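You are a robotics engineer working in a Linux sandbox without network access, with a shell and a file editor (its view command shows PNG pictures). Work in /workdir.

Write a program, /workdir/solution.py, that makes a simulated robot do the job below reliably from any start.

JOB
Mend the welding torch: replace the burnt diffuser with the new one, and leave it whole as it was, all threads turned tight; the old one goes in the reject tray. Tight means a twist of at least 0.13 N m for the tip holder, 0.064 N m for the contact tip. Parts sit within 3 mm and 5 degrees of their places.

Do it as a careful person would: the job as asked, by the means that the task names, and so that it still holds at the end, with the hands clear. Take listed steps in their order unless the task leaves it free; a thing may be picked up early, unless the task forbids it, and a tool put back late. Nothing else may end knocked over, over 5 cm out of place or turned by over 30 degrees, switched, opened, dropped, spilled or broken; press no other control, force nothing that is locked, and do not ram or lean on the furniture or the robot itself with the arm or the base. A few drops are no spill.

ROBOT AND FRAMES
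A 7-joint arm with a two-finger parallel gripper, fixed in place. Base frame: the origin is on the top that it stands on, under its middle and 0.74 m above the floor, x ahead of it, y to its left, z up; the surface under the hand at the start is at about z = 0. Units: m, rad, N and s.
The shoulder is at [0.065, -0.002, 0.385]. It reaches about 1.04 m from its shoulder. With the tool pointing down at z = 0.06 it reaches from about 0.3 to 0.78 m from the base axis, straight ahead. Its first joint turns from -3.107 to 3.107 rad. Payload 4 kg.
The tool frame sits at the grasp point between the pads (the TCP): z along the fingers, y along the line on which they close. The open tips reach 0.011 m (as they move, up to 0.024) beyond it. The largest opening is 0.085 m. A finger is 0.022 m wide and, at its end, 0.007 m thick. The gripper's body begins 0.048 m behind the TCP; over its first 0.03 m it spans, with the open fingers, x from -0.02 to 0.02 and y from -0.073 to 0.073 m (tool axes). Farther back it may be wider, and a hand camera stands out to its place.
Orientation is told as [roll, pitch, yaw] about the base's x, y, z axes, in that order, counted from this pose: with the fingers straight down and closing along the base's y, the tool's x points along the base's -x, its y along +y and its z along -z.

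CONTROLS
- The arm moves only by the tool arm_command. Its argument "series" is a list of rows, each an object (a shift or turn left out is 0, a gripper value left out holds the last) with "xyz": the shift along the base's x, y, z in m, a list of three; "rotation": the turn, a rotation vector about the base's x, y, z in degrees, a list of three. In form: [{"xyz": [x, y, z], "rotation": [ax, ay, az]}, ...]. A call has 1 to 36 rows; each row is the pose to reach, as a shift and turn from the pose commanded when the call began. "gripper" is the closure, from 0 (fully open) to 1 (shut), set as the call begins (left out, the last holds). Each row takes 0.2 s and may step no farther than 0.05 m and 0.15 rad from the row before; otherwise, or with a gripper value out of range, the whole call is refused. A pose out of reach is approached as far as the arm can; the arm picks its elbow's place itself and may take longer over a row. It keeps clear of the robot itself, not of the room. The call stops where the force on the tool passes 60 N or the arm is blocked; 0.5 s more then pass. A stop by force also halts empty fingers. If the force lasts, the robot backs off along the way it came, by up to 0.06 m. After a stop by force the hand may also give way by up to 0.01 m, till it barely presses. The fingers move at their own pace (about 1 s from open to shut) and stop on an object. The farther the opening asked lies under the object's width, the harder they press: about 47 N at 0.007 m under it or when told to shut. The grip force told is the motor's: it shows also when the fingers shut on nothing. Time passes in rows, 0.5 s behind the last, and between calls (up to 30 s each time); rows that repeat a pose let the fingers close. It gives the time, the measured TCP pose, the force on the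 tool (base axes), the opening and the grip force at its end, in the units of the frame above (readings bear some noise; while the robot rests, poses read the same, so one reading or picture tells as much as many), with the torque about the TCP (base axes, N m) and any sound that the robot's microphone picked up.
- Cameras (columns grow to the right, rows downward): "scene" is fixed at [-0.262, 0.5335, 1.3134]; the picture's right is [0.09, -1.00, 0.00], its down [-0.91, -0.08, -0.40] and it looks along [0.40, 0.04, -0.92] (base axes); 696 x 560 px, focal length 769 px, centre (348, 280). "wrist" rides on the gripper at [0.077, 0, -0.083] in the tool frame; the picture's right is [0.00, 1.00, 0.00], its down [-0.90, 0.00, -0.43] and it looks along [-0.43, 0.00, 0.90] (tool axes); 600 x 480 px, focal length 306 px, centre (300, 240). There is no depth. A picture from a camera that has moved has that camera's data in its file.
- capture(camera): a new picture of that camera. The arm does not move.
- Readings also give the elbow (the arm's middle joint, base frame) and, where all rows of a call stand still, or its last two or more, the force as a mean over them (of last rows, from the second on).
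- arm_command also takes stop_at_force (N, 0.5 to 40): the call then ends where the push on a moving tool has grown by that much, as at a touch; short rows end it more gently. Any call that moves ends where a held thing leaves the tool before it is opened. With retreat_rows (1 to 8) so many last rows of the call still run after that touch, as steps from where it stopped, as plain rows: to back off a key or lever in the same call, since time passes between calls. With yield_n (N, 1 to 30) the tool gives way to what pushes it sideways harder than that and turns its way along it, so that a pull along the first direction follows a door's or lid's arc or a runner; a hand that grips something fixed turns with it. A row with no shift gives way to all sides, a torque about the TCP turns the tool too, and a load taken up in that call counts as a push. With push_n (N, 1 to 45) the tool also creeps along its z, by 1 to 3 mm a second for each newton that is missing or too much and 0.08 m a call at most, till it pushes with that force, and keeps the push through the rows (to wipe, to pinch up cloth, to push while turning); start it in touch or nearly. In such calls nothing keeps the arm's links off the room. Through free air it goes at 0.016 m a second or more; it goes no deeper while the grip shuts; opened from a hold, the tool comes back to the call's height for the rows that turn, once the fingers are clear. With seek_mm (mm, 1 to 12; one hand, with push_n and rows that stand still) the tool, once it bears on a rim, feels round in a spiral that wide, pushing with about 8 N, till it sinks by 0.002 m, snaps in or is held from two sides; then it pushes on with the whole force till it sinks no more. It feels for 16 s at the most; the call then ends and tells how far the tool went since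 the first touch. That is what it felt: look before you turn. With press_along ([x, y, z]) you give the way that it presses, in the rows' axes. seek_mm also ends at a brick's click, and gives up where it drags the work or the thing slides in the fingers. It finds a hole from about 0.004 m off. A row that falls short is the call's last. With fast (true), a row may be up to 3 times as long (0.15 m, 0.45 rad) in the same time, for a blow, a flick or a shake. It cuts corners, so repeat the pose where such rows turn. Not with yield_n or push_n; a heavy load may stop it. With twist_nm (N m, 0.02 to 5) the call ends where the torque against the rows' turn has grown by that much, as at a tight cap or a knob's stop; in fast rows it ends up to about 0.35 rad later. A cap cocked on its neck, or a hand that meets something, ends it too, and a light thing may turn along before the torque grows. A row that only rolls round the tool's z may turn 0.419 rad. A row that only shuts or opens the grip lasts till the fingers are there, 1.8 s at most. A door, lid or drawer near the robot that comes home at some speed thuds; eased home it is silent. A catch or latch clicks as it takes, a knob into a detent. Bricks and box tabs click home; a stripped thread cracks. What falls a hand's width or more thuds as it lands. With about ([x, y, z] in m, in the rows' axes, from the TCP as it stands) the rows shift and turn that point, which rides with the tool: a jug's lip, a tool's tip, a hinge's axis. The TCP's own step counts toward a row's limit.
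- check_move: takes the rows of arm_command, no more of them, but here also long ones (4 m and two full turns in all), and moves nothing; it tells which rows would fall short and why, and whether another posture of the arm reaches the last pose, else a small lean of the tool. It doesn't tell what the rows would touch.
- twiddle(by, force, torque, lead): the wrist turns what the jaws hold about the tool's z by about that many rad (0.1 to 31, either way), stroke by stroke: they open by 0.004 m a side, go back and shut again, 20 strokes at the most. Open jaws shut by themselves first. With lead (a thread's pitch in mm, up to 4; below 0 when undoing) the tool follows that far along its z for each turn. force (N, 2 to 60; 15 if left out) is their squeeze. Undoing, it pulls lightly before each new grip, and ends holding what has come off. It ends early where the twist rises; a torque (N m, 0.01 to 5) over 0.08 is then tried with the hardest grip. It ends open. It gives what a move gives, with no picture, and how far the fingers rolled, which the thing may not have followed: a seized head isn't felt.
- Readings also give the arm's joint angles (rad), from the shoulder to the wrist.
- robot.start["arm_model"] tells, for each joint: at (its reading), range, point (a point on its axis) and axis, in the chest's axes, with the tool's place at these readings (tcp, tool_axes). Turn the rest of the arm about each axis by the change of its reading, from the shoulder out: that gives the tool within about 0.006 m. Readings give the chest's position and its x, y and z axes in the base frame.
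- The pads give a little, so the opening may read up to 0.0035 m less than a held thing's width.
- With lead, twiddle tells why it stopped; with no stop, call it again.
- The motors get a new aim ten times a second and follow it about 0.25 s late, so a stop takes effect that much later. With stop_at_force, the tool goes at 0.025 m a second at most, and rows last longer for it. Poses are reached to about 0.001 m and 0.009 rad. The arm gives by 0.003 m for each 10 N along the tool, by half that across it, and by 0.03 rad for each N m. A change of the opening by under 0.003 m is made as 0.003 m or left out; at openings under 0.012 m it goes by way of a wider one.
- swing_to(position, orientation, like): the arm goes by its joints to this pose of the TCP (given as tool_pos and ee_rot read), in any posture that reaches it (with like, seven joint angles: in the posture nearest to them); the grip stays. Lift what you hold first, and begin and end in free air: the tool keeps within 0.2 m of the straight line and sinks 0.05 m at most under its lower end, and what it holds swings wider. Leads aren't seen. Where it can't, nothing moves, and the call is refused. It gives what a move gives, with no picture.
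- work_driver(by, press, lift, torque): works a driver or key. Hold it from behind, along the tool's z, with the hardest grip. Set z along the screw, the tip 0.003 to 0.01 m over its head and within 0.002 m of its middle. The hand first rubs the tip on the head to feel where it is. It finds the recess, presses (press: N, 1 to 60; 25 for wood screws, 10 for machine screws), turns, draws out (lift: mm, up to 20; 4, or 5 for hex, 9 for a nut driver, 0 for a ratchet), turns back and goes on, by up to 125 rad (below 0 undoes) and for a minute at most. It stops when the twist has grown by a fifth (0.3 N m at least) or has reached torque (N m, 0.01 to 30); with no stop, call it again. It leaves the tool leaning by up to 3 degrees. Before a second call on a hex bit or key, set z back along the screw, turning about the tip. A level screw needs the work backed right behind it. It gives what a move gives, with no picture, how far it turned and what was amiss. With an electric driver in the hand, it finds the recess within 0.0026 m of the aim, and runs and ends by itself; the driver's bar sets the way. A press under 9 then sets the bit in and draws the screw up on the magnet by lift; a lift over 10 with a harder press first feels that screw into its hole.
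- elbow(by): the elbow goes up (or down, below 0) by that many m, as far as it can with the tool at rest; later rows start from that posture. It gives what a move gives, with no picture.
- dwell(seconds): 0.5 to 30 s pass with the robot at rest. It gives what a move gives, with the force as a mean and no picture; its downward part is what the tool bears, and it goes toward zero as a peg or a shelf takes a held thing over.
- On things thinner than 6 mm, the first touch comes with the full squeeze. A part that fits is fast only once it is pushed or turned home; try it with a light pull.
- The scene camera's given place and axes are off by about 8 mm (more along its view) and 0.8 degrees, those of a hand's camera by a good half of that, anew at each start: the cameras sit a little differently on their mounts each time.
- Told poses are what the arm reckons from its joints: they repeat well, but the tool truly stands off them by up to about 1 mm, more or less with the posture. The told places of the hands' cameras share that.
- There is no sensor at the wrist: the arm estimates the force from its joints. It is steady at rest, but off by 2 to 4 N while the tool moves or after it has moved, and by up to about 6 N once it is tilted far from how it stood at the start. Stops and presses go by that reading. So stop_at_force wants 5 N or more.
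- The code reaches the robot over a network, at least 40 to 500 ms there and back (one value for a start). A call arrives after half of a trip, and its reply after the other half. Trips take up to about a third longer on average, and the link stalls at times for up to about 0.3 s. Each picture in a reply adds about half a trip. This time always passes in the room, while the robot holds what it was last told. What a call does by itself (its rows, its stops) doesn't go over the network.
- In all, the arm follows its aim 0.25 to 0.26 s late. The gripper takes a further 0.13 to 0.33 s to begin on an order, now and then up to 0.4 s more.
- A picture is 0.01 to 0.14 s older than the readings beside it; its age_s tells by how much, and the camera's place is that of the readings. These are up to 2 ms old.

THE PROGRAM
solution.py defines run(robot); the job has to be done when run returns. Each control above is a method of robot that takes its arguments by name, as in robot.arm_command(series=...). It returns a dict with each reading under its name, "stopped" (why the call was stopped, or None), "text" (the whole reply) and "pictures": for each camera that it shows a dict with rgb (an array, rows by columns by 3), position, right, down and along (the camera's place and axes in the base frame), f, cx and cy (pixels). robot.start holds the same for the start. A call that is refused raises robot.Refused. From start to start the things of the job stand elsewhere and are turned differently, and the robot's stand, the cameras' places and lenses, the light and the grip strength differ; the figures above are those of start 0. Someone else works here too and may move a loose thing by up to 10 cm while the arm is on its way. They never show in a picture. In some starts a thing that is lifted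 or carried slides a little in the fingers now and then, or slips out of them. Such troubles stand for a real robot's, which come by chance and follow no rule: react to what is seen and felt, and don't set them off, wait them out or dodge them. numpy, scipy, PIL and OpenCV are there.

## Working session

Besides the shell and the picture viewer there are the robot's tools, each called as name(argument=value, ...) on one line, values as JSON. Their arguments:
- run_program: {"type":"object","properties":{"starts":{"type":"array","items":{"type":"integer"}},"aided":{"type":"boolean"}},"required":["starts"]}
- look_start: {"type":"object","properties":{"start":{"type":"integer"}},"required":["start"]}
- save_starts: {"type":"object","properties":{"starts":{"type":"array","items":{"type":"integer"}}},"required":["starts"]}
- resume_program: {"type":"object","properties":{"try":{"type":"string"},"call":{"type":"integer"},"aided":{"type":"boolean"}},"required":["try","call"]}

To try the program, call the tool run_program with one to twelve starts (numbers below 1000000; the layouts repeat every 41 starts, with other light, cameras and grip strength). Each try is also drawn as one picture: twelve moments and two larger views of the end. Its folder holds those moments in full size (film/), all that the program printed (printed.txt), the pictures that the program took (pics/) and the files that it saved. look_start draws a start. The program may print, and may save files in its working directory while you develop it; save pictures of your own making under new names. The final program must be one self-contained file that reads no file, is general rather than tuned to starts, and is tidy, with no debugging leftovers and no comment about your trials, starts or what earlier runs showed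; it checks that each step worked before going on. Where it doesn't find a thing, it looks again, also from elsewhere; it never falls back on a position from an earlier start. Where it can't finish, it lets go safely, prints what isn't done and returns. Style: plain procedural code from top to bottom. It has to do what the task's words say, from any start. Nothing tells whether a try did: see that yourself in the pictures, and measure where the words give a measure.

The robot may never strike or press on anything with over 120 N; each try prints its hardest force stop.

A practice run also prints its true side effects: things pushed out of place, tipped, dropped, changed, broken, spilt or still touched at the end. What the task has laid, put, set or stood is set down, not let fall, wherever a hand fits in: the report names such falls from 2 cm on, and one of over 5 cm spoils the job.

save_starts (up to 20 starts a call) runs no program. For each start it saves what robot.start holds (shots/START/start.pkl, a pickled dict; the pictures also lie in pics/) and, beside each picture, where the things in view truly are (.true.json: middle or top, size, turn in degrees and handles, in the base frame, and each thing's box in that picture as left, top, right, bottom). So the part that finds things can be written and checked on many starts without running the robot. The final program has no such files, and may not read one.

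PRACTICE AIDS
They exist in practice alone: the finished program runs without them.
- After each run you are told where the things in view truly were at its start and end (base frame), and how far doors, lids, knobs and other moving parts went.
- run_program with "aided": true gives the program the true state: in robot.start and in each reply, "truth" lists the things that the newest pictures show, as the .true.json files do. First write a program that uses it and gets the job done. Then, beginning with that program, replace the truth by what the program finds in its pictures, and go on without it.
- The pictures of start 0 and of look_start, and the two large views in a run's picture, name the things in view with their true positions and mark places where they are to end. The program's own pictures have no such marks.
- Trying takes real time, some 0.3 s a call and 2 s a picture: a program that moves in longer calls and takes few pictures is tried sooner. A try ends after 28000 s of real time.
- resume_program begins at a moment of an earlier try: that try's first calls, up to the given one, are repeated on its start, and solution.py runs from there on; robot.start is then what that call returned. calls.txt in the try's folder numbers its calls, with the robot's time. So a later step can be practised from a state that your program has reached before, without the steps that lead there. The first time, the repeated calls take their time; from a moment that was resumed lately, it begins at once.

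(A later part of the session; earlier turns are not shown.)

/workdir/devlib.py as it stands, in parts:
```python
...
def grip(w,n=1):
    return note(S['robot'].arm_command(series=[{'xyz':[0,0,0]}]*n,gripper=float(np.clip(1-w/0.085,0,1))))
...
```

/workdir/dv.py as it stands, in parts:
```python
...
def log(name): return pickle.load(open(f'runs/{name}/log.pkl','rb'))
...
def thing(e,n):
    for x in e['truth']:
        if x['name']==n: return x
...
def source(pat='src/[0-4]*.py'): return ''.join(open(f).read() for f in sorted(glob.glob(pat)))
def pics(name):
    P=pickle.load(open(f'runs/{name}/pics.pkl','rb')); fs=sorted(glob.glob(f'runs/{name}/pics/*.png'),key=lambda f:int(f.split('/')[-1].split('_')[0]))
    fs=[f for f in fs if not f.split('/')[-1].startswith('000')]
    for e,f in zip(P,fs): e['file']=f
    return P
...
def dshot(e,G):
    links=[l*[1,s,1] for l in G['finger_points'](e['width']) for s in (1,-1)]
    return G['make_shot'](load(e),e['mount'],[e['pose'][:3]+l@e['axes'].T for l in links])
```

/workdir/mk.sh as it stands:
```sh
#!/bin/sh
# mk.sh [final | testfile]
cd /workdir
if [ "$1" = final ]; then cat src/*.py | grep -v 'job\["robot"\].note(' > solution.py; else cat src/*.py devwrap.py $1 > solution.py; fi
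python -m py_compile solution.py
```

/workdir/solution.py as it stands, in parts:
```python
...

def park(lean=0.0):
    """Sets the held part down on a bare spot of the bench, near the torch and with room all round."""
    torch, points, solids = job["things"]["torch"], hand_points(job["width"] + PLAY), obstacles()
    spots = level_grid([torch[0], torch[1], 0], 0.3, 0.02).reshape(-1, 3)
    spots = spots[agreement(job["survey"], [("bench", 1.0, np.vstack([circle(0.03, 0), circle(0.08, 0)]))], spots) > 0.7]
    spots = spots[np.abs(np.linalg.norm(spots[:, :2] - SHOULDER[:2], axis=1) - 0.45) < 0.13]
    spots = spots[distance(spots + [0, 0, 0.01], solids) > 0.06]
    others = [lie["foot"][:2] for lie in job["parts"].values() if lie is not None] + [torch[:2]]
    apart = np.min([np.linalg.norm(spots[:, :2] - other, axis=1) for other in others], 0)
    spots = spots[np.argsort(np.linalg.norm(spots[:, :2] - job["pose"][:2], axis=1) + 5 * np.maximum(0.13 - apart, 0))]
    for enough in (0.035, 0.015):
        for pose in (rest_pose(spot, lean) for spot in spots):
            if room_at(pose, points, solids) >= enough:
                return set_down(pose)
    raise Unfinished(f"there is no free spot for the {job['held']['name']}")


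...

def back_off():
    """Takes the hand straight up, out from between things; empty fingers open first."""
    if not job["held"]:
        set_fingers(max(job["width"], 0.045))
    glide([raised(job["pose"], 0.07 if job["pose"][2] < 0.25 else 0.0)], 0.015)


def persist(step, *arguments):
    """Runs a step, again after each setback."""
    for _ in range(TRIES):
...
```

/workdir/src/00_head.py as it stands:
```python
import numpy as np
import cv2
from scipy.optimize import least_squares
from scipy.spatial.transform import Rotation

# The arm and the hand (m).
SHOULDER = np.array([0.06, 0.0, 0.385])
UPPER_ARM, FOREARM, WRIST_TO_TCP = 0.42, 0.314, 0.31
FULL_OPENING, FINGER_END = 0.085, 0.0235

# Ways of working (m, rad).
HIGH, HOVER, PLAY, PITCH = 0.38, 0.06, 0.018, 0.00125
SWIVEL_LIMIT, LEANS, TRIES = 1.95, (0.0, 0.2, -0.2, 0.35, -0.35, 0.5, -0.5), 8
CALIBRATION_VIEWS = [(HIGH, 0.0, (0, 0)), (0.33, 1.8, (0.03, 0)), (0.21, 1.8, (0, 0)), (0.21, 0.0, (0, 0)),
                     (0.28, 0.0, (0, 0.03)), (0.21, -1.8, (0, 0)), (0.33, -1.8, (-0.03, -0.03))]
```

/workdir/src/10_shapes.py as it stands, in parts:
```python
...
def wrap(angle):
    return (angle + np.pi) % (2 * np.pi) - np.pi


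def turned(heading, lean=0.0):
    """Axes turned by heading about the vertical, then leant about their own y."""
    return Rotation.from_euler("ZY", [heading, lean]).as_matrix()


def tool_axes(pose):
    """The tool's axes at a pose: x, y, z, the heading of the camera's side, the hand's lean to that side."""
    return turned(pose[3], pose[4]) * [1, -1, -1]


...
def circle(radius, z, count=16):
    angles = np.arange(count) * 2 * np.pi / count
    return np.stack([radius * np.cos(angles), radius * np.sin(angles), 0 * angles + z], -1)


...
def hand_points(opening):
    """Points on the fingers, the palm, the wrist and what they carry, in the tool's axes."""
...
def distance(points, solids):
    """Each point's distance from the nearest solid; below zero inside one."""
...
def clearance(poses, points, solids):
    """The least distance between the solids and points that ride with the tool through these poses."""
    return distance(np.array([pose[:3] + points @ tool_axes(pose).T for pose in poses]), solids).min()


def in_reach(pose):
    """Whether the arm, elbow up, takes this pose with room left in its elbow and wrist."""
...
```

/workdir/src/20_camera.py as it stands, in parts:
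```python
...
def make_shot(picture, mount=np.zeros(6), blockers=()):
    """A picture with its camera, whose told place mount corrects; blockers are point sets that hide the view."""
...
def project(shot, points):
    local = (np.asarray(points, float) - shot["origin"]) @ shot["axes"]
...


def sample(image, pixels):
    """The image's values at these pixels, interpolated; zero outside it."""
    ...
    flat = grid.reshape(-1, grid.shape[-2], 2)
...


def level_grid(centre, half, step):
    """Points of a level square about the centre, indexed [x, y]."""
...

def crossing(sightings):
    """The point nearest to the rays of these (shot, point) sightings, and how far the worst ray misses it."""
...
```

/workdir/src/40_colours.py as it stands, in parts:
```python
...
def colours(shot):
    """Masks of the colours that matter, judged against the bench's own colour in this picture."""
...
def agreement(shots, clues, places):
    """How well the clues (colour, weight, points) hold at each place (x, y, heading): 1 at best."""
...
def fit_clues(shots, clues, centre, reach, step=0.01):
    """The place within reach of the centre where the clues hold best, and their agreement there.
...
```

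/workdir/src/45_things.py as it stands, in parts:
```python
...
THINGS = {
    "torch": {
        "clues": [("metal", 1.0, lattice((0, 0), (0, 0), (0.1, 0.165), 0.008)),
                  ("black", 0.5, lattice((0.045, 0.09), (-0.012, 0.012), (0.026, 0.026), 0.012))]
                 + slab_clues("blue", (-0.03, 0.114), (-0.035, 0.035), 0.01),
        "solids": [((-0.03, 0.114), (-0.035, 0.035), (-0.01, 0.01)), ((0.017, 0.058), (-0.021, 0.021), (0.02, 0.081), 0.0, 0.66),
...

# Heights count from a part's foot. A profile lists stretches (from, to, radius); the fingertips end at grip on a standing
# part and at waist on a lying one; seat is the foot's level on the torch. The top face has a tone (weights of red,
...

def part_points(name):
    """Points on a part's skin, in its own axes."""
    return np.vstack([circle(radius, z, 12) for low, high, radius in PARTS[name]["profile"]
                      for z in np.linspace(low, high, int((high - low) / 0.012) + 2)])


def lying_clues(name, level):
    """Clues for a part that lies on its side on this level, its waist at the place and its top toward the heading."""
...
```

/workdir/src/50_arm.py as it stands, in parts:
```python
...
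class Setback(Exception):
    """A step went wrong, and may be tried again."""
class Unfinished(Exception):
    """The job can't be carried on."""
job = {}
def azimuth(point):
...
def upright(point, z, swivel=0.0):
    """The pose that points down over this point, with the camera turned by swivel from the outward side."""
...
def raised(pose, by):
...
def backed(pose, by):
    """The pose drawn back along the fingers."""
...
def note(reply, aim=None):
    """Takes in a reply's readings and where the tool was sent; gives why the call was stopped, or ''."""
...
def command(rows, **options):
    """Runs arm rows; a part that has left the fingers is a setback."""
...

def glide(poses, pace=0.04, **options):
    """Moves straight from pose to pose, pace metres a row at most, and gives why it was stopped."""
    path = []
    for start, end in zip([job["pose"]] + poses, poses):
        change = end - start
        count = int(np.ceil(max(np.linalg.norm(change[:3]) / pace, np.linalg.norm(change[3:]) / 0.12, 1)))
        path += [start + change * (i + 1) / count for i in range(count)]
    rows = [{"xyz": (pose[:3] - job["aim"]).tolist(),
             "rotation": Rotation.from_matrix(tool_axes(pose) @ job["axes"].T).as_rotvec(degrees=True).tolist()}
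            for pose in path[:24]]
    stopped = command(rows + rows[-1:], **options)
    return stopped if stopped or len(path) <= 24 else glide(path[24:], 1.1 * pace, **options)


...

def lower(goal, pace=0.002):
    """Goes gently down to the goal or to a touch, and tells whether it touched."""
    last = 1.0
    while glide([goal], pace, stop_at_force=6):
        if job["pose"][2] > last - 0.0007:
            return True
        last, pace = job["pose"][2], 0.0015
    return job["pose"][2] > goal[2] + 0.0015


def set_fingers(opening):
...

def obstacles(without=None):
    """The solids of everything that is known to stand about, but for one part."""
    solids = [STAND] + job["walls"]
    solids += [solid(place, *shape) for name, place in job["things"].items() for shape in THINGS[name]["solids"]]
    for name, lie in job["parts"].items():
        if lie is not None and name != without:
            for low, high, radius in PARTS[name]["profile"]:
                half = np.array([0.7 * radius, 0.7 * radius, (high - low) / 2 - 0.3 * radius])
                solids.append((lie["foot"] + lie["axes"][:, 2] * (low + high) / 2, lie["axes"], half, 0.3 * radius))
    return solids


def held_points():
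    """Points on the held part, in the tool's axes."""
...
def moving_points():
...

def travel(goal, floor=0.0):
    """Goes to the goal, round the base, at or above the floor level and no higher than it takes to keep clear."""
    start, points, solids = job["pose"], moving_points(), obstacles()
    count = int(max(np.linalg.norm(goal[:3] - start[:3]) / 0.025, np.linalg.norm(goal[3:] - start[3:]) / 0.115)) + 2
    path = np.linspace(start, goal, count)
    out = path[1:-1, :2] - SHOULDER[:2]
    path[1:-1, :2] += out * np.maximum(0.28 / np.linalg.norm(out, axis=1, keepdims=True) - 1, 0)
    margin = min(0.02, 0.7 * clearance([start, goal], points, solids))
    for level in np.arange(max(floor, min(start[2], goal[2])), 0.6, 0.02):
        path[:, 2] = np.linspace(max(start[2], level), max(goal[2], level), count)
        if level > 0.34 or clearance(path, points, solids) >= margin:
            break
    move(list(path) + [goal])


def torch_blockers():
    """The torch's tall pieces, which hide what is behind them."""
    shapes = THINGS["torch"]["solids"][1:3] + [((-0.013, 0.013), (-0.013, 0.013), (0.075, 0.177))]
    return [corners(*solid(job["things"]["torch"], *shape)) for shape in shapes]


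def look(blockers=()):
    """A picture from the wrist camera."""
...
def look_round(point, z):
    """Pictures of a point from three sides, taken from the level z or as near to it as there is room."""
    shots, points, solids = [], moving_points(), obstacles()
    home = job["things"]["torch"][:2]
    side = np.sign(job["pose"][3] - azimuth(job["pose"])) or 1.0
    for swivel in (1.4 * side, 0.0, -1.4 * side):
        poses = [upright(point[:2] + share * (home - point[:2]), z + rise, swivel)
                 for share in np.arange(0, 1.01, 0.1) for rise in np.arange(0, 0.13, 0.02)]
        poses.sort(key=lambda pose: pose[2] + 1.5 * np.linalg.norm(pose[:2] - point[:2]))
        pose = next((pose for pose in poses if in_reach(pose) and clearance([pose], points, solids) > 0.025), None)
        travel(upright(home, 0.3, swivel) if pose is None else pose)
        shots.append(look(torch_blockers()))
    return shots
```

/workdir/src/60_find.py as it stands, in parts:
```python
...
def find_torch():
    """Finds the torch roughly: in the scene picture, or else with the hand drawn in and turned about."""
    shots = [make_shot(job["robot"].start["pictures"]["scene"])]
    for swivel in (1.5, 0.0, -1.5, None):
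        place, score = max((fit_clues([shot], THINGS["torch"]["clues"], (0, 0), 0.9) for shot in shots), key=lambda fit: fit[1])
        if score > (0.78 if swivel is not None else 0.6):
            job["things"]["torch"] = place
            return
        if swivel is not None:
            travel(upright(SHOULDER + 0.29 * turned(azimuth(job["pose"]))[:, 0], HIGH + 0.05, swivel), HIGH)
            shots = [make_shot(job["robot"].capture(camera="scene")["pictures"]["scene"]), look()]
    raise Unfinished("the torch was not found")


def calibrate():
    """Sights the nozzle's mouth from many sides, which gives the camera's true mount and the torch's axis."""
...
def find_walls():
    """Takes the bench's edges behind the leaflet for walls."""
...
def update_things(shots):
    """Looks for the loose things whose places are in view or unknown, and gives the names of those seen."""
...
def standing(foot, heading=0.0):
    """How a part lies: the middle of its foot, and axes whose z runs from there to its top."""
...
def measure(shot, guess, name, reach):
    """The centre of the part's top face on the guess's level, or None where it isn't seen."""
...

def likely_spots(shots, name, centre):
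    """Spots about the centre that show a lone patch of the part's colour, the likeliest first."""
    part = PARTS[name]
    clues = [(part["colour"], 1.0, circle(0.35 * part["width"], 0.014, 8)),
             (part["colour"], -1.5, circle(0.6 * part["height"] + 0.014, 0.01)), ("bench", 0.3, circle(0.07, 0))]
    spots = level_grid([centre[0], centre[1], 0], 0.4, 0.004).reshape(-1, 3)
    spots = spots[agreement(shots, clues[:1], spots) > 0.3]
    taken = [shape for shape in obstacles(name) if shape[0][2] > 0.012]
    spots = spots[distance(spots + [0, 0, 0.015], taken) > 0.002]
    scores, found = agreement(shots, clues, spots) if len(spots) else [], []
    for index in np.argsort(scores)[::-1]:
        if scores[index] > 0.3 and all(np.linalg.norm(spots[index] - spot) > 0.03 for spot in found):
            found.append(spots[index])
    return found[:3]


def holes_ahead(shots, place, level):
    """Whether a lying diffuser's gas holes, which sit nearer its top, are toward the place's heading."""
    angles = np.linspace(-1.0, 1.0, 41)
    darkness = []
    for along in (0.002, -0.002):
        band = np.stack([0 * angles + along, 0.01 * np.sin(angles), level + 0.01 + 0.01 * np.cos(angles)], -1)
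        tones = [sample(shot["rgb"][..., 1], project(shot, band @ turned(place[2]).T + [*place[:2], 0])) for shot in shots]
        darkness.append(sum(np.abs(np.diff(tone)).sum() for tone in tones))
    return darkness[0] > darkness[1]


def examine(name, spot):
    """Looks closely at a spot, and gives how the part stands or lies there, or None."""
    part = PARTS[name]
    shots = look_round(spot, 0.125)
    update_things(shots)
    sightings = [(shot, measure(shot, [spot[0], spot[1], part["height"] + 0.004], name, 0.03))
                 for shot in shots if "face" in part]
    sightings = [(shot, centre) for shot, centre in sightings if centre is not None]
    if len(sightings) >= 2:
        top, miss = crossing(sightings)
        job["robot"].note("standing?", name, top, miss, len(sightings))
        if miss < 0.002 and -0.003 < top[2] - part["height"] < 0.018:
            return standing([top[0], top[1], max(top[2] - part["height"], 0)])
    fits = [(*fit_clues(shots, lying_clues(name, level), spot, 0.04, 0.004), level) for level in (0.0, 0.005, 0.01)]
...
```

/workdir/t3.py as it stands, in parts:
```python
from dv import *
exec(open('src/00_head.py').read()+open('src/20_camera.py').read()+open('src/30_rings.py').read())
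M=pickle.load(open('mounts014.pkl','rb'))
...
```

```bash
cd /workdir && python - <<'E'
p='src/45_things.py'; s=open(p).read()
a=s.index("# Heights count from"); b=s.index("def part_points")
s=s[:a]+'''# Heights count from a part's foot. A profile lists stretches (from, to, radius). The fingertips end at grip on a standing
# part and at waist on a lying one. On the torch, seat is the foot's level; merely slipped on, a part is proud by so much,
# and by clear it is well off. The top face has round edges (radius, tone that rises outward across it, weight), and is
# taken as seen where its two marks add up to sure.
DIFFUSER = {"height": 0.018, "width": 0.02, "profile": [(0, 0.018, 0.01)], "grip": 0.0045, "waist": 0.0095,
            "seat": 0.111, "proud": 0.0, "clear": 0.045}
PARTS = {
    "nozzle": {"height": 0.086, "width": 0.028, "profile": [(0, 0.062, 0.014), (0.062, 0.086, 0.0115)],
               "grip": 0.0465, "waist": 0.04, "seat": 0.09, "proud": 0.002, "clear": 0.105, "colour": "metal",
               "face": [(0.008, (1, 0, 0), 1.0)], "sure": 1.5},
    "tip holder": {"height": 0.048, "width": 0.017, "profile": [(0, 0.022, 0.0095), (0.022, 0.048, 0.0052)],
                   "grip": 0.0045, "waist": 0.0095, "seat": 0.129, "proud": 0.008, "clear": 0.045, "colour": "metal",
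                   "face": [(0.0035, (-1.5, 0.8, 0), 0.55), (0.0007, (1.5, 0, 0), 0.45)], "sure": 1.22},
    "new diffuser": {**DIFFUSER, "colour": "white",
                     "face": [(0.01, (-0.4, -0.3, -0.3), 0.5), (0.0053, (0.4, 0.3, 0.3), 0.5)], "sure": 1.02},
    "burnt diffuser": {**DIFFUSER, "colour": "black"},
}
GAS_HOLES = 0.011


'''+s[b:]
open(p,'w').write(s)

p='src/50_arm.py'; s=open(p).read()
a=s.index("def glide"); b=s.index("def lower")
s=s[:a]+'''def rows_to(poses):
    return [{"xyz": (pose[:3] - job["aim"]).tolist(),
             "rotation": Rotation.from_matrix(tool_axes(pose) @ job["axes"].T).as_rotvec(degrees=True).tolist()}
            for pose in poses]


def glide(poses, pace=0.04, **options):
    """Moves straight from pose to pose, pace metres a row at most, and gives why it was stopped."""
    path = []
    for start, end in zip([job["pose"]] + poses, poses):
        change = end - start
        count = int(np.ceil(max(np.linalg.norm(change[:3]) / pace, np.linalg.norm(change[3:]) / 0.12, 1)))
        path += [start + change * (i + 1) / count for i in range(count)]
    rows = rows_to(path[:24])
    stopped = command(rows + rows[-1:], **options)
    return stopped if stopped or len(path) <= 24 else glide(path[24:], 1.1 * pace, **options)


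def move(poses, pace=0.035):
    """Moves through free air; being stopped or falling short is a setback."""
    stopped = glide(poses, pace)
    short = job["pose"] - poses[-1]
    if stopped or np.linalg.norm(short[:3]) > 0.01 or abs(short[4]) > 0.06:
        raise Setback(f"the arm did not get through ({stopped or 'it fell short'})")


'''+s[b:]
s=s.replace('''def travel(goal, floor=0.0):
    """Goes to the goal, round the base, at or above the floor level and no higher than it takes to keep clear."""
    start, points, solids = job["pose"], moving_points(), obstacles()
''','''def raise_elbow():
    """Brings the elbow back up where it has swung out to one side."""
    wrist = job["pose"][:3] - WRIST_TO_TCP * job["axes"][:, 2]
    if abs((job["reply"]["elbow"] - SHOULDER) @ turned(azimuth(wrist))[:, 1]) > 0.13:
        note(job["robot"].elbow(by=0.3), job["aim"])


def travel(goal, floor=0.0):
    """Goes to the goal round the base, above the floor level and any loose part, and no higher than it takes."""
    raise_elbow()
    start, points, solids = job["pose"], moving_points(), obstacles()
    if np.linalg.norm(goal[:2] - start[:2]) > 0.04:
        floor = max(floor, PARTS["nozzle"]["height"] + 0.012 + points[:, 2].max())
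''')
s=s.replace('''        pose = next((pose for pose in poses if in_reach(pose) and clearance([pose], points, solids) > 0.025), None)
        travel(upright(home, 0.3, swivel) if pose is None else pose)
''','''        roomy = (pose for pose in poses if in_reach(pose) and clearance([pose], points, solids) > 0.025)
        travel(next((pose for pose in roomy if arm_takes([pose])), upright(home, 0.3, swivel)))
''')
s=s.replace('''def torch_blockers():''','''def arm_takes(poses):
    """Whether the robot says that it reaches these poses, coming from above the first."""
    reply = job["robot"].check_move(series=rows_to([upright(poses[0], max(poses[0][2], 0.2))] + poses))
    return "would fall short" not in reply


def torch_blockers():''')
open(p,'w').write(s)

p='src/60_find.py'; s=open(p).read()
s=s.replace('''    shots = [make_shot(job["robot"].start["pictures"]["scene"])]
''','''    shots = [make_shot(job["robot"].capture(camera="scene")["pictures"]["scene"])]
''')
a=s.index("def likely_spots")
s=s[:a]+'''def likely_spots(shots, name, centre):
    """Spots about the centre, on the torch's side of the robot, that show a lone patch of the part's colour."""
    part, torch = PARTS[name], job["things"]["torch"]
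    clues = [(part["colour"], 1.0, circle(0.35 * part["width"], 0.014, 8)),
             (part["colour"], -1.5, circle(0.6 * part["height"] + 0.014, 0.01)), ("bench", 0.3, circle(0.07, 0))]
    spots = level_grid([centre[0], centre[1], 0], 0.4, 0.004).reshape(-1, 3)
    spots = spots[(spots @ turned(azimuth(torch))[:, 0] > 0.1) & (np.linalg.norm(spots, axis=1) < 0.9)]
    spots = spots[agreement(shots, clues[:1], spots) > 0.3]
    taken = [shape for shape in obstacles(name) if shape[0][2] > 0.012]
    spots = spots[distance(spots + [0, 0, 0.015], taken) > 0.002]
    scores, found = agreement(shots, clues, spots) if len(spots) else [], []
    for index in np.argsort(scores)[::-1]:
        if scores[index] > 0.3 and all(np.linalg.norm(spots[index] - spot) > 0.03 for spot in found):
            found.append(spots[index])
    return found[:4]


def hole_contrast(shots, lie):
    """How spotty a diffuser that lies so looks round the height of its gas holes."""
    ring = circle(1.0, 0.0, 120) @ lie["axes"].T
    points = lie["foot"] + GAS_HOLES * lie["axes"][:, 2] + DIFFUSER["width"] / 2 * ring
    contrast = 0.0
    for shot in shots:
        sight = shot["origin"] - points[0]
        sight -= lie["axes"][:, 2] * (sight @ lie["axes"][:, 2])
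        steps = np.diff(np.log(10 + sample(shot["rgb"][..., 1], project(shot, points))))
        contrast += np.sum(steps[ring[1:] @ sight > 0.55 * np.linalg.norm(sight)] ** 2)
    return contrast


def right_way_round(shots, lie, doubt):
    """The diffuser's lie, end for end where its gas holes show that by more than the doubt's factor."""
    other = {"foot": lie["foot"] + DIFFUSER["height"] * lie["axes"][:, 2], "axes": lie["axes"] * [1, -1, -1]}
    job["robot"].note("holes", hole_contrast(shots, lie), hole_contrast(shots, other))
    return other if hole_contrast(shots, other) > doubt * hole_contrast(shots, lie) else lie


def seen_standing(shots, name, spot):
    """How the part stands near the spot, by its top face in two pictures or more, or None."""
    height = PARTS[name]["height"]
    sightings = [(shot, measure(shot, [spot[0], spot[1], height + 0.004], name, 0.03)) for shot in shots]
    sightings = [(shot, centre) for shot, centre in sightings if centre is not None]
    for some in [*combinations(sightings, 3), *combinations(sightings, 2)]:
        top, miss = crossing(some)
        job["robot"].note("standing?", name, top, miss, len(some))
        if miss < 0.0006 * len(some) and -0.003 < top[2] - height < 0.018:
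            return standing([top[0], top[1], max(top[2] - height, 0)])
    return None


def seen_lying(shots, name, spot):
    """How the part lies on its side near the spot, or None."""
    part = PARTS[name]
    fits = [(*fit_clues(shots, lying_clues(name, level), spot, 0.04, 0.004), level) for level in (0.0, 0.005, 0.01)]
    place, score, level = max(fits, key=lambda fit: fit[1])
    job["robot"].note("lying?", name, place, score, level)
    if score < (0.68 if "face" in part else 0.55):
        return None
    axes = turned(place[2], np.pi / 2)
    return {"foot": [place[0], place[1], level + part["width"] / 2] - part["waist"] * axes[:, 2], "axes": axes}


def examine(name, spot):
    """Looks closely at a spot, and gives how the part stands or lies there, or None."""
    shots = look_round(spot, 0.125)
    update_things(shots)
    stands = seen_standing(shots, name, spot) if "face" in PARTS[name] else None
    lie = stands or seen_lying(shots, name, spot)
    if lie and name == "new diffuser":
        return right_way_round(shots, lie, 2.0 if stands else 1.0)
    return lie


def remember(name, lie):
    job["parts"][name] = lie
    job["last seen"][name] = lie["foot"] + lie["axes"][:, 2] * PARTS[name]["waist"]


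def find(name):
    """Finds a loose part: where it was last seen, else near there, else from lookouts all round."""
    last, lie = job["last seen"].get(name), job["parts"].get(name)
    centre = job["things"]["torch"] if last is None else last
    spots = likely_spots(job["survey"], name, centre) if last is None else [last] if lie else []
    job["parts"][name], empty = None, []
    for shift in LOOKOUTS + [None]:
        for spot in spots:
            if sum(np.linalg.norm(spot[:2] - other[:2]) < 0.02 for other in empty) < 2:
                lie = examine(name, spot)
                if lie:
                    remember(name, lie)
                    return lie
                empty.append(spot)
        if shift is not None:
            shots = look_round(centre[:2] + shift, 0.3)
            update_things(shots)
            spots = likely_spots(shots, name, centre[:2] + shift)
            job["robot"].note("spots", np.round(spots, 3).tolist())
    raise Unfinished(f"the {name} was not found")
'''
open(p,'w').write(s)

p='src/00_head.py'; s=open(p).read()
s=s.replace("import numpy as np\nimport cv2\n","from itertools import combinations\n\nimport cv2\nimport numpy as np\n")
s=s.replace("CALIBRATION_VIEWS =","LOOKOUTS = [(0, 0), (0.14, 0.14), (-0.14, 0.14), (-0.14, -0.14), (0.14, -0.14), (0, 0)]\nCALIBRATION_VIEWS =")
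open(p,'w').write(s)
E
cat > src/70_handle.py <<'E'

# ---------------------------------------------------------------- picking up and setting down

def pose_at(tips, level, heading, lean):
    """The pose whose fingertips end at this point, or as much higher as keeps them off the level."""
    pose = np.array([tips[0], tips[1], max(tips[2], level + 0.0028 + 0.011 * abs(np.sin(lean))), heading, lean])
    pose[:3] -= FINGER_END * tool_axes(pose)[:, 2]
    return pose


def headings(point, base, count):
    """So many headings evenly round from the base, those that turn the camera outward at this point first."""
    swivels = wrap(base - azimuth(point) + 2 * np.pi * np.arange(count) / count)
    return [azimuth(point) + swivel for swivel in sorted(swivels, key=abs)]


def standing_grips(name, lie):
    """Ways to grip a part that is on end; one that is upside down is to be laid on its side."""
    part, inverted = PARTS[name], lie["axes"][2, 2] < 0
    base = lie["foot"] - [0, 0, part["height"] * inverted]
    ways = headings(base, job["flats"], 6) if name == "tip holder" else headings(base, azimuth(base), 24)
    leans = [(lean, lean - np.sign(lean) * np.pi / 2) for lean in (0.7, -0.7) if inverted] + [(lean, lean) for lean in LEANS]
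    return [(pose_at(base + turned(way) @ [aside * lean, 0, part["grip"]], base[2], way, lean), part["width"], then)
            for aside in (0.0, 0.012) for lean, then in leans for way in ways]


def lying_grips(name, lie):
    """Ways to grip a part that is on its side: first those that can stand it up, then those that only move it."""
    part, foot, axis = PARTS[name], lie["foot"], lie["axes"][:, 2]
    level, ahead = foot[2] - part["width"] / 2, np.arctan2(axis[1], axis[0])
    tips, ways = foot + axis * part["waist"] - [0, 0, 0.006], headings(foot, ahead, 2)
    found = []
    for lean in (0.9, 0.8, 1.0) if "face" in part else ():
        for way in ways:
            first, then = (np.pi / 2 - lean, -lean) if np.cos(way - ahead) > 0 else (-lean, np.pi / 2 - lean)
            found.append((pose_at(tips, level, way, first), part["width"], then))
    for floor in (level, foot[2] - 0.004):
        found += [(pose_at(tips, floor, way, lean), part["width"], lean) for lean in LEANS for way in ways]
    if part["height"] < 0.06:
        tips = tips + axis * (part["height"] / 2 - part["waist"])
        found += [(pose_at(tips, level, way, lean), part["height"], lean)
                  for lean in LEANS for way in headings(foot, ahead + np.pi / 2, 2)]
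    return found


def has_room(pose, points, solids, room):
    """Whether the hand gets to a pose, down and then along the fingers, with this much room; not where it has failed."""
    hover = backed(pose, HOVER)
    way = [backed(pose, by) for by in (0.008, 0.018, 0.03, 0.045)] + [raised(hover, by) for by in (0, 0.02, 0.04, 0.08, 0.13)]
    return (abs(pose[3] - azimuth(pose)) < SWIVEL_LIMIT and in_reach(pose) and in_reach(hover)
            and not any(np.all(np.abs(pose - other) < [0.01, 0.01, 0.01, 0.2, 0.05]) for other in job["failed"])
            and clearance([pose], points, solids) >= room and clearance(way, points, solids) >= room
            and arm_takes([hover, pose]))


def plan_grip(name, lie):
    """The best grip with room for the fingers: its pose, the width gripped, the lean to set down in, the opening."""
    solids = obstacles(name)
    grips = standing_grips(name, lie) if abs(lie["axes"][2, 2]) > 0.5 else lying_grips(name, lie)
    for play, room in ((PLAY, 0.0035), (0.012, 0.0025), (0.008, 0.0015), (0.006, 0.0)):
        points = {width: hand_points(width + play) for width in {grip[1] for grip in grips}}
        for pose, width, lean in grips:
            if has_room(pose, points[width], solids, room):
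                return pose, width, lean, width + play
    job["failed"].clear()
    raise Setback(f"there is no room for the hand round the {name}")


def take_over(name, lie):
    """Notes that the part, lying so, now rides with the fingers."""
    job["parts"][name] = None
    job["held"] = {"name": name, "width": job["width"], "foot": job["axes"].T @ (lie["foot"] - job["pose"][:3]),
                   "axes": job["axes"].T @ lie["axes"]}


def close_on(name, lie, width):
    """Shuts the fingers on a part, and tells whether it is between them."""
    set_fingers(width - 0.007)
    if abs(job["width"] - width) < 0.0035:
        take_over(name, lie)
    return job["held"] is not None


def let_go():
    """Opens the fingers round the held part, and notes where it is left."""
    held, job["held"] = job["held"], None
    remember(held["name"], {"foot": job["pose"][:3] + job["axes"] @ held["foot"], "axes": job["axes"] @ held["axes"]})
    if held["name"] == "tip holder":
        job["flats"] = job["pose"][3] + (np.pi / 6 if job["width"] > ACROSS_CORNERS else 0)
    set_fingers(job["width"] + PLAY)


def lift(name, lie):
    """Lifts a loose part; gives the lean in which to set it down, or None if it is held plumb."""
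    pose, width, lean, opening = plan_grip(name, lie)
    job["robot"].note("grip", pose, width, lean, opening)
    stands = lie["axes"][2, 2] > 0.5
    job["failed"].append(pose)
    set_fingers(opening)
    travel(backed(pose, HOVER))
    if stands:
        top = measure(look(), lie["foot"] + [0, 0, PARTS[name]["height"]], name, 0.006)
        if top is None:
            raise Setback(f"the {name} is no longer where it was")
        pose[:2] += top[:2] - lie["foot"][:2]
        lie["foot"][:2] = top[:2]
    move([backed(pose, 0.04)])
    if lower(pose, 0.003):
        raise Setback(f"the fingers met something beside the {name}")
    if not close_on(name, lie, width):
        raise Setback(f"the fingers missed the {name}")
    job["failed"].clear()
    move([raised(pose, 0.003), raised(backed(pose, HOVER), 0.003)], 0.012)
    return None if stands and lean == 0 else lean


def rest_pose(spot, lean, swivel=0.0):
    """The pose in which the held part rests on this spot."""
    pose = pose_at(spot, -1.0, azimuth(spot) + swivel, lean)
    pose[2] = spot[2] - (held_points() @ tool_axes(pose)[2]).min()
    return pose


def set_down(pose):
    """Lowers the held part at this pose till it rests, lets go and draws back."""
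    job["failed"].append(pose)
    travel(raised(pose, HOVER))
    move([raised(pose, 0.02)], 0.01)
    if not lower(raised(pose, -0.016)):
        raise Setback(f"the {job['held']['name']} found nothing to rest on")
    job["failed"].clear()
    let_go()
    move([backed(pose, HOVER)], 0.012)


def park(lean=0.0):
    """Sets the held part down on a bare spot of the bench, near the torch and with room all round."""
    torch, points, solids = job["things"]["torch"], hand_points(job["width"] + PLAY), obstacles()
    spots = level_grid([torch[0], torch[1], 0], 0.3, 0.02).reshape(-1, 3)
    spots = spots[agreement(job["survey"], [("bench", 1.0, np.vstack([circle(0.03, 0), circle(0.08, 0)]))], spots) > 0.7]
    spots = spots[np.abs(np.linalg.norm(spots[:, :2] - SHOULDER[:2], axis=1) - 0.45) < 0.13]
    spots = spots[distance(spots + [0, 0, 0.01], solids) > 0.06]
    others = [lie["foot"][:2] for lie in job["parts"].values() if lie] + [torch[:2]]
    apart = np.min([np.linalg.norm(spots[:, :2] - other, axis=1) for other in others], 0)
    spots = spots[np.argsort(np.linalg.norm(spots[:, :2] - job["pose"][:2], axis=1) + 5 * np.maximum(0.13 - apart, 0))]
    for room in (0.035, 0.015):
        for pose in (rest_pose(spot, lean) for spot in spots):
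            if has_room(pose, points, solids, room):
                set_down(pose)
                return
    raise Unfinished(f"there is no free spot for the {job['held']['name']}")


def pick_up(name):
    """Gets a part plumb into the fingers, by way of setting it down better where it lies awkwardly."""
    for _ in range(5):
        lean = lift(name, find(name))
        if lean is None:
            return
        park(lean)
    raise Setback(f"the {name} would not stand")


def find_tray():
    """Looks for the tray afresh, from over its last place and then from round about."""
    centre = job["things"].pop("tray", job["things"]["torch"])
    for shift in LOOKOUTS:
        if "tray" in update_things(look_round(centre[:2] + shift, 0.24)):
            return job["things"]["tray"]
    raise Unfinished("the reject tray was not found")


def check_tray(shot):
    """Makes sure that the tray's rim, as far as it is in view, is where it was found."""
    rim, tray = THINGS["tray"]["clues"][1][2], job["things"]["tray"]
    seen, coloured = (agreement([shot], [(mask, 1.0, rim)], tray[None])[0] for mask in ("seen", "metal"))
    job["robot"].note("tray", seen, coloured)
    if coloured < 0.7 * seen:
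        raise Setback("the reject tray is not where it was seen")


def in_tray(point):
    tray = find_tray()
    return np.all(np.abs((point - tray) @ turned(tray[2]))[:2] < [0.06, 0.045])


def discard():
    """Sets the held part down in the near half of the tray, and checks that it is seen there."""
    name, tray = job["held"]["name"], find_tray()
    points, solids = hand_points(job["width"] + PLAY), obstacles()
    spot = [tray[0], tray[1], 0.004] - turned(azimuth(tray))[:, 0] * 0.02
    poses = (rest_pose(spot, -lean, swivel) for lean in np.arange(0, 0.8, 0.1) for swivel in (0.0, 0.5, -0.5, 1.5, -1.5))
    pose = next((pose for pose in poses if has_room(pose, points, solids, 0.003)), None)
    if pose is None:
        raise Unfinished("the reject tray is out of reach")
    travel(raised(pose, HOVER))
    check_tray(look())
    set_down(pose)
    shot, middle = look(), job["last seen"][name]
    check_tray(shot)
    dark = agreement([shot], [(PARTS[name]["colour"], 1.0, circle(0.007, middle[2]))], middle[None])[0]
    job["robot"].note("dark", dark)
    if dark < 0.3:
        raise Setback(f"the {name} is not seen in the tray")
E
cat > src/80_torch.py <<'E'

# ---------------------------------------------------------------- work on the torch

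def seated(name, rise=0.0):
    """How a part stands when it is home on the torch, or so far above that."""
    return standing([*job["things"]["torch"][:2], PARTS[name]["seat"] + rise])


def seat_pose(name, heading=None):
    """The pose in which the fingers close on a part that is home on the torch."""
    foot = seated(name)["foot"]
    return pose_at(foot + [0, 0, PARTS[name]["grip"]], 0.0, azimuth(foot) if heading is None else heading, 0.0)


def grip_on_torch(name):
    """Shuts the fingers round a part's place on the torch, a hexagon by its flats; tells whether the part is there."""
    hexagon, width = name == "tip holder", PARTS[name]["width"]
    pose = seat_pose(name, headings(job["things"]["torch"], job["flats"], 6)[0] if hexagon else None)
    set_fingers(width + PLAY)
    travel(raised(pose, 0.07))
    move([raised(pose, 0.05)])
    if lower(pose, 0.004):
        raise Setback(f"the fingers met something on the way down to the {name}")
    close_on(name, seated(name), width)
    for turn in (0.35, -0.35):
        if hexagon and job["held"] and job["width"] > ACROSS_CORNERS:
            let_go()
            move([pose + [0, 0, 0, turn, 0]])
            close_on(name, seated(name), width)
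    return job["held"] is not None


def twiddle(z, **options):
    """One call of twiddle; unless the part came off, the open hand is then set on the torch's axis at the level z."""
    job["held"] = None
    stopped = note(job["robot"].twiddle(**options))
    if "come off" not in stopped:
        move([np.array([*job["things"]["torch"][:2], z, job["pose"][3], 0.0])])
    return stopped


def unscrew_holder():
    name, seat = "tip holder", seat_pose("tip holder")[2]
    for turns in range(1, 12):
        if "come off" in twiddle(seat + PITCH * min(turns, 6), by=-2 * np.pi, force=30, lead=-1000 * PITCH):
            take_over(name, seated(name, job["pose"][2] - seat))
            return
    raise Setback("the tip holder did not come off its thread")


def get_off_torch(name):
    """Takes a part off the torch, if it may be there; tells whether it is then in the fingers."""
    lie = job["parts"][name]
    if not job["held"] and (lie is None or lie["foot"][2] > 0.08):
        if grip_on_torch(name):
            if name == "tip holder":
                unscrew_holder()
            move([raised(seat_pose(name, job["pose"][3]), PARTS[name]["clear"])], 0.008)
        else:
            job["parts"][name] = None
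            back_off()
    return job["held"] is not None


def put_aside(name):
    """Takes a part off the torch and stands it on the bench, or else finds where it has fallen."""
    if get_off_torch(name):
        park()
    else:
        find(name)


def reject(name):
    """Gets a part into the reject tray, from the torch or from wherever it has fallen."""
    if not get_off_torch(name):
        find(name)
        if in_tray(job["last seen"][name]):
            return
        lift(name, find(name))
    discard()


def offset_in_hand(name):
    """How far the held part's top face seems off its proper place in the fingers, or None."""
    part = PARTS[name]
    top = job["pose"][:3] + job["axes"][:, 2] * (FINGER_END + part["grip"] - part["height"])
    centre = measure(look(), top, name, 0.008)
    return None if centre is None else centre - top


def slip_over(name):
    """Fetches a part and lowers it over the torch, feeling its way where it catches, till it is on."""
    part, pose = PARTS[name], seat_pose(name)
    if get_off_torch(name):
        park()
    pick_up(name)
    travel(raised(pose, part["clear"]))
    offset = offset_in_hand(name)
    job["robot"].note("offset", offset)
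    if offset is None or np.linalg.norm(offset) > 0.0018:
        raise Setback(f"the {name} sat askew in the fingers")
    pose[:2] -= offset[:2] / 2
    move([raised(pose, part["clear"] - 0.012)], 0.006)
    if not lower(raised(pose, -0.008), 0.003):
        raise Setback(f"the {name} found no seat")
    for _ in range(4):
        job["robot"].note("touch", job["pose"][2] - pose[2])
        if job["pose"][2] - pose[2] < part["proud"] + 0.004:
            return
        command([{"xyz": [0, 0, 0]}] * 3, push_n=8, seek_mm=3)
    raise Setback(f"the {name} did not go on")


def rise_on_torch(name):
    """How far above its seat the part's top face is seen on the torch's axis, or None."""
    top = seated(name, PARTS[name]["height"])["foot"]
    for swivel in (0.0, 1.2, -1.2):
        travel(upright(top, top[2] + 0.045, swivel))
        shot = look()
        centre = measure(shot, top + [0, 0, 0.004], name, 0.01)
        if centre is not None:
            way = centre - shot["origin"]
            nearest = shot["origin"] + way * ((top - shot["origin"])[:2] @ way[:2]) / (way[:2] @ way[:2])
            job["robot"].note("rise", nearest - top)
            if np.linalg.norm(nearest[:2] - top[:2]) < 0.002:
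                return nearest[2] - top[2]
    return None


def leave_seated(name, tolerance):
    """Rises from the part and checks that it sits home."""
    remember(name, seated(name))
    move([raised(seat_pose(name, job["pose"][3]), 0.06)], 0.012)
    rise = rise_on_torch(name)
    if rise is None or not -0.003 < rise < tolerance:
        raise Setback(f"the {name} is not on its seat")


def fit_diffuser(name):
    slip_over(name)
    let_go()
    leave_seated(name, 0.002)


def screw_on(name):
    """Starts the tip holder on its thread and turns it till the twist says that it is tight."""
    seat = seat_pose(name)[2]
    slip_over(name)
    for turns in range(1, 12):
        if "torque" in twiddle(seat + PITCH * max(6 - turns, 0), by=2 * np.pi, force=30, lead=1000 * PITCH, torque=0.3):
            leave_seated(name, 0.0015)
            return
    raise Setback(f"the {name} did not come tight")


def tighten(name):
    """Turns the contact tip till its twist rises, and nips it up with the fingers shut hard."""
    pose = upright(job["things"]["torch"], TIP_GRIP)
    set_fingers(0.03)
    travel(raised(pose, 0.03))
    move([pose], 0.012)
    if not any("torque" in twiddle(TIP_GRIP, by=np.pi, force=30, lead=1.0, torque=0.12) for _ in range(8)):
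        raise Setback(f"the {name} did not come tight")
    set_fingers(0.0)
    command([{"rotation": [0, 0, -2.0 * step]} for step in range(1, 16)])
    job["robot"].note("nip", job["reply"]["ft_torque"])
    set_fingers(0.03)
    move([raised(job["pose"], 0.04)], 0.012)


def push_on(name):
    """Slips the nozzle on and pushes it, little by little, till it snaps home."""
    slip_over(name)
    rest, free, pushed = job["pose"][2], job["reply"]["force"][2], 0.0
    while pushed < 0.02 and job["reply"]["force"][2] - free < 40 and "snap" not in job["reply"]["text"]:
        command([{"xyz": [0, 0, -0.001]}, {"xyz": [0, 0, -0.002]}, {"xyz": [0, 0, -0.002]}])
        pushed += 0.002
    snapped, back = "snap" in job["reply"]["text"], pushed - (rest - job["pose"][2])
    command([{"xyz": [0, 0, back * step / 4]} for step in range(1, 5)])
    let_go()
    leave_seated(name, 0.002 if snapped else 0.0007)
E
cat > src/90_run.py <<'E'

# ---------------------------------------------------------------- the job

def survey(name):
    """Finds the torch and what stands round it, and makes sure that the new part is there."""
    find_torch()
    calibrate()
    update_things(job["survey"])
    find_walls()
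    job["robot"].note("things", job["things"], [(w[0][:2] - 0.5 * w[1][:2, 0], w[1][:2, 0]) for w in job["walls"]])
    job["flats"] = job["things"]["torch"][2] + np.pi / 2
    for part in ("burnt diffuser", "tip holder", "nozzle"):
        remember(part, seated(part))
    find(name)


STEPS = [(survey, "new diffuser", "find the torch and the new diffuser"),
         (put_aside, "nozzle", "pull the nozzle off"),
         (put_aside, "tip holder", "unscrew the tip holder"),
         (reject, "burnt diffuser", "put the burnt diffuser in the reject tray"),
         (fit_diffuser, "new diffuser", "fit the new diffuser"),
         (screw_on, "tip holder", "screw the tip holder on tight"),
         (tighten, "contact tip", "tighten the contact tip"),
         (push_on, "nozzle", "push the nozzle on")]


def persist(step, name):
    """Runs a step, again after each setback."""
    for attempt in range(TRIES):
        try:
            if attempt:
                back_off()
            step(name)
            return
        except (Setback, job["robot"].Refused) as setback:
            print(f"Setback: {setback}.")
    raise Unfinished("it kept going wrong")


def stand_down():
    """Leaves off safely: what is held is set down, on a free spot or else right below, and the hand draws back."""
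    for way_out in (back_off, park, set_down_here, back_off):
        if job["held"] or way_out is back_off:
            with suppress(Setback, Unfinished, job["robot"].Refused):
                way_out()


def run(robot):
    job.clear()
    job.update({"robot": robot, "mount": np.zeros(6), "held": None, "things": {}, "parts": {}, "last seen": {},
                "walls": [], "failed": []})
    note(robot.start)
    for index, (step, name, _) in enumerate(STEPS):
        try:
            persist(step, name)
        except Unfinished as reason:
            stand_down()
            print(f"Stopped: {reason}. Not done: " + "; ".join(words for _, _, words in STEPS[index:]) + ".")
            return
    stand_down()
    print("The torch is mended, and the burnt diffuser is in the reject tray.")
E
python - <<'E'
p='/workdir/src/00_head.py'; s=open(p).read()
s=s.replace("from itertools","from contextlib import suppress\nfrom itertools")
s=s.replace("HIGH, HOVER, PLAY, PITCH = 0.38, 0.06, 0.018, 0.00125","HIGH, HOVER, PLAY = 0.38, 0.06, 0.018")
open(p,'w').write(s)
p='/workdir/src/45_things.py'; s=open(p).read()
s=s.replace("GAS_HOLES = 0.011\n","""
# The height of a diffuser's gas holes, the tip holder's pitch, the opening that tells a grip across the corners of its
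# hexagon, and the tool's level for gripping the contact tip.
GAS_HOLES, PITCH, ACROSS_CORNERS, TIP_GRIP = 0.011, 0.00125, 0.018, 0.179
""")
open(p,'w').write(s)
p='/workdir/src/50_arm.py'; s=open(p).read()
s=s.replace('''def obstacles(''','''def back_off():
    """Draws the hand out along its fingers, far enough to clear the torch; empty fingers loosen first."""
    if not job["held"]:
        set_fingers(job["width"] + 0.008)
    if job["pose"][2] < 0.26:
        move([backed(job["pose"], 0.015 + PARTS[job["held"]["name"]]["clear"] if job["held"] else 0.07)], 0.012)


def obstacles(''')
open(p,'w').write(s)
p='/workdir/src/70_handle.py'; s=open(p).read()
s=s.replace('''def park(''','''def set_down_here():
    """Lowers the held part straight down till it rests, and lets go."""
    lower(raised(job["pose"], -job["pose"][2]), 0.004)
    let_go()


def park(''')
open(p,'w').write(s)
E
cat > t21.py <<'E'
from dv import *
exec(source('src/*.py'))
out=[]
for r in sorted(glob.glob('runs/017_*')):
    r=r.split('/')[1]; P=[e for e in pics(r) if 'examine' in e['where'] and e['n']<200 and not {'fit_holder','fit_nozzle'}&set(e['where'])]
    for i in range(0,len(P)-2,3):
        t=[thing(e,'new diffuser') for e in P[i:i+3]]; t=[x for x in t if x]
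        if not t: continue
        class R: note=staticmethod(lambda *a:None)
        job['robot']=R
        sh=[dshot(e,globals()) for e in P[i:i+3]]; c=np.array(t[0]['centre'])
        st=seen_standing(sh,'new diffuser',c); lie=st or seen_lying(sh,'new diffuser',c)
        if not lie: out.append(f"{r[9:]}:none"); continue
        o={"foot": lie["foot"] + 0.018 * lie["axes"][:, 2], "axes": lie["axes"] * [1, -1, -1]}
        out.append(f"{r[9:]}:{'S' if st else 'L'}{hole_contrast(sh,lie):.2f}/{hole_contrast(sh,o):.2f}")
print(' '.join(out))
E
python t21.py; ./mk.sh
```

```text
0:S0.17/0.10 0:S0.22/0.09 0:S0.11/0.03 1:S0.58/0.07 1:S0.63/0.08 12:S0.77/0.41 12:S1.06/1.00 12:S1.35/0.08 12:S1.19/0.07 12:S1.00/0.06 12:S1.16/0.08 12:S1.11/0.12 21:L1.22/0.03 21:L1.77/0.03 21:L1.75/0.04 21:S0.18/0.05 25:S0.62/0.10 25:S0.70/0.10 25:S0.67/0.08 26:S3.78/0.12 26:S3.17/0.09 32:S0.10/0.04 32:S0.09/0.05 32:S0.11/0.04 32:S0.10/0.06 32:S0.11/0.05 34:S0.36/0.19 34:S0.25/0.14 34:S0.58/0.08 34:S0.52/0.05 34:S0.42/0.07 37:S0.16/0.05 37:S0.16/0.04 39:S1.01/0.06 39:S1.17/0.06 4:S0.97/0.08 4:S0.73/0.07 7:S0.08/0.04 7:S0.14/0.04
```

```bash
cd /workdir && python - <<'E'
p='src/60_find.py'; s=open(p).read()
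a=s.index("def hole_contrast"); b=s.index("def seen_standing")
s=s[:a]+'''def right_way_round(shots, lie, doubt):
    """The diffuser's lie, end for end where its gas holes show nearer the other end beyond this doubt (0 to 1)."""
    axis, ring = lie["axes"][:, 2], circle(1.0, 0.0, 120) @ lie["axes"].T
    other = {"foot": lie["foot"] + DIFFUSER["height"] * axis, "axes": lie["axes"] * [1, -1, -1]}
    bands = np.array([lie["foot"] + GAS_HOLES * axis, other["foot"] - GAS_HOLES * axis])[:, None] + ring * DIFFUSER["width"] / 2
    darker = []
    for shot in shots:
        sight = np.cross(axis, np.cross(shot["origin"] - lie["foot"], axis))
        here, there = np.log(10 + sample(shot["rgb"][..., 1], project(shot, bands)))[:, ring @ sight > 0.55 * np.linalg.norm(sight)]
        darker += list(here - there - np.median(here - there))
    job["robot"].note("holes", np.sum(np.power(darker, 3)) / np.sum(np.abs(darker) ** 3))
    return other if np.sum(np.power(darker, 3)) > doubt * np.sum(np.abs(darker) ** 3) else lie


'''+s[b:]
s=s.replace("2.0 if stands else 1.0","0.7 if stands else 0.0")
open(p,'w').write(s)
s=open('t21.py').read()
s=s.replace("class R: note=staticmethod(lambda *a:None)","class R: note=staticmethod(lambda *a:out.append(round(float(a[1]),2)) if a[0]=='holes' else None)")
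a=s.index("        o={"); s=s[:a]+'''        out.append(f"{r[9:]}{'S' if st else 'L'}"); right_way_round(sh,lie,0)
print(*out)
'''
open('t21.py','w').write(s)
E
python t21.py; ./mk.sh
```

```text
0S 0.85 0S 0.57 0S -0.96 1S -0.99 1S -0.99 12S -0.78 12S -0.14 12S -0.99 12S -0.98 12S -1.0 12S -0.99 12S -0.97 21L -1.0 21L -1.0 21L -1.0 21S -0.97 25S -0.97 25S -0.98 25S -0.98 26S -1.0 26S -0.99 32S -0.9 32S -0.71 32S -0.77 32S -0.28 32S -0.73 34S -0.72 34S -0.85 34S -0.98 34S -0.98 34S -0.96 37S -0.93 37S -0.89 39S -1.0 39S -1.0 4S -0.99 4S -1.0 7S 0.34 7S -0.91
```

```bash
cd /workdir && python - <<'E'
p='src/60_find.py'; s=open(p).read()
a=s.index("        sight = np.cross"); b=s.index('    job["robot"].note("holes"')
s=s[:a]+'''        sight, pixels = np.cross(axis, np.cross(shot["origin"] - lie["foot"], axis)), project(shot, bands)
        visible = (ring @ sight > 0.55 * np.linalg.norm(sight)) & (sample(colours(shot)["seen"], pixels).min(0) == 1)
        here, there = np.log(10 + sample(shot["rgb"][..., 1], pixels))[:, visible]
        darker += list(here - there - np.median(here - there)) if visible.any() else []
'''+s[b:]
open(p,'w').write(s)
s=open('t21.py').read()
s=s.replace("c=np.array(t[0]['centre'])","c=np.array(t[0]['centre']); job['things']=P[i]['things']\n        for x in sh: x['blockers']+=torch_blockers()")
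open('t21.py','w').write(s)
E
python t21.py; ./mk.sh
```

```text
0S 0.87 0S 0.43 0S -0.96 1S -0.99 1S -0.99 12S -0.97 12S -0.91 12S -0.99 12S -0.98 12S -1.0 12S -0.99 12S -0.97 21L -1.0 21L -1.0 21L -1.0 21S -0.97 25S -0.97 25S -0.98 25S -0.98 26S -1.0 26S -0.99 32S -0.9 32S -0.71 32S -0.77 32S -0.28 32S -0.73 34S -0.81 34S -0.86 34S -0.98 34S -0.98 34S -0.96 37S -0.93 37S -0.89 39S -1.0 39S -1.0 4S -0.99 4S -1.0 7S 0.34 7S -0.91
```

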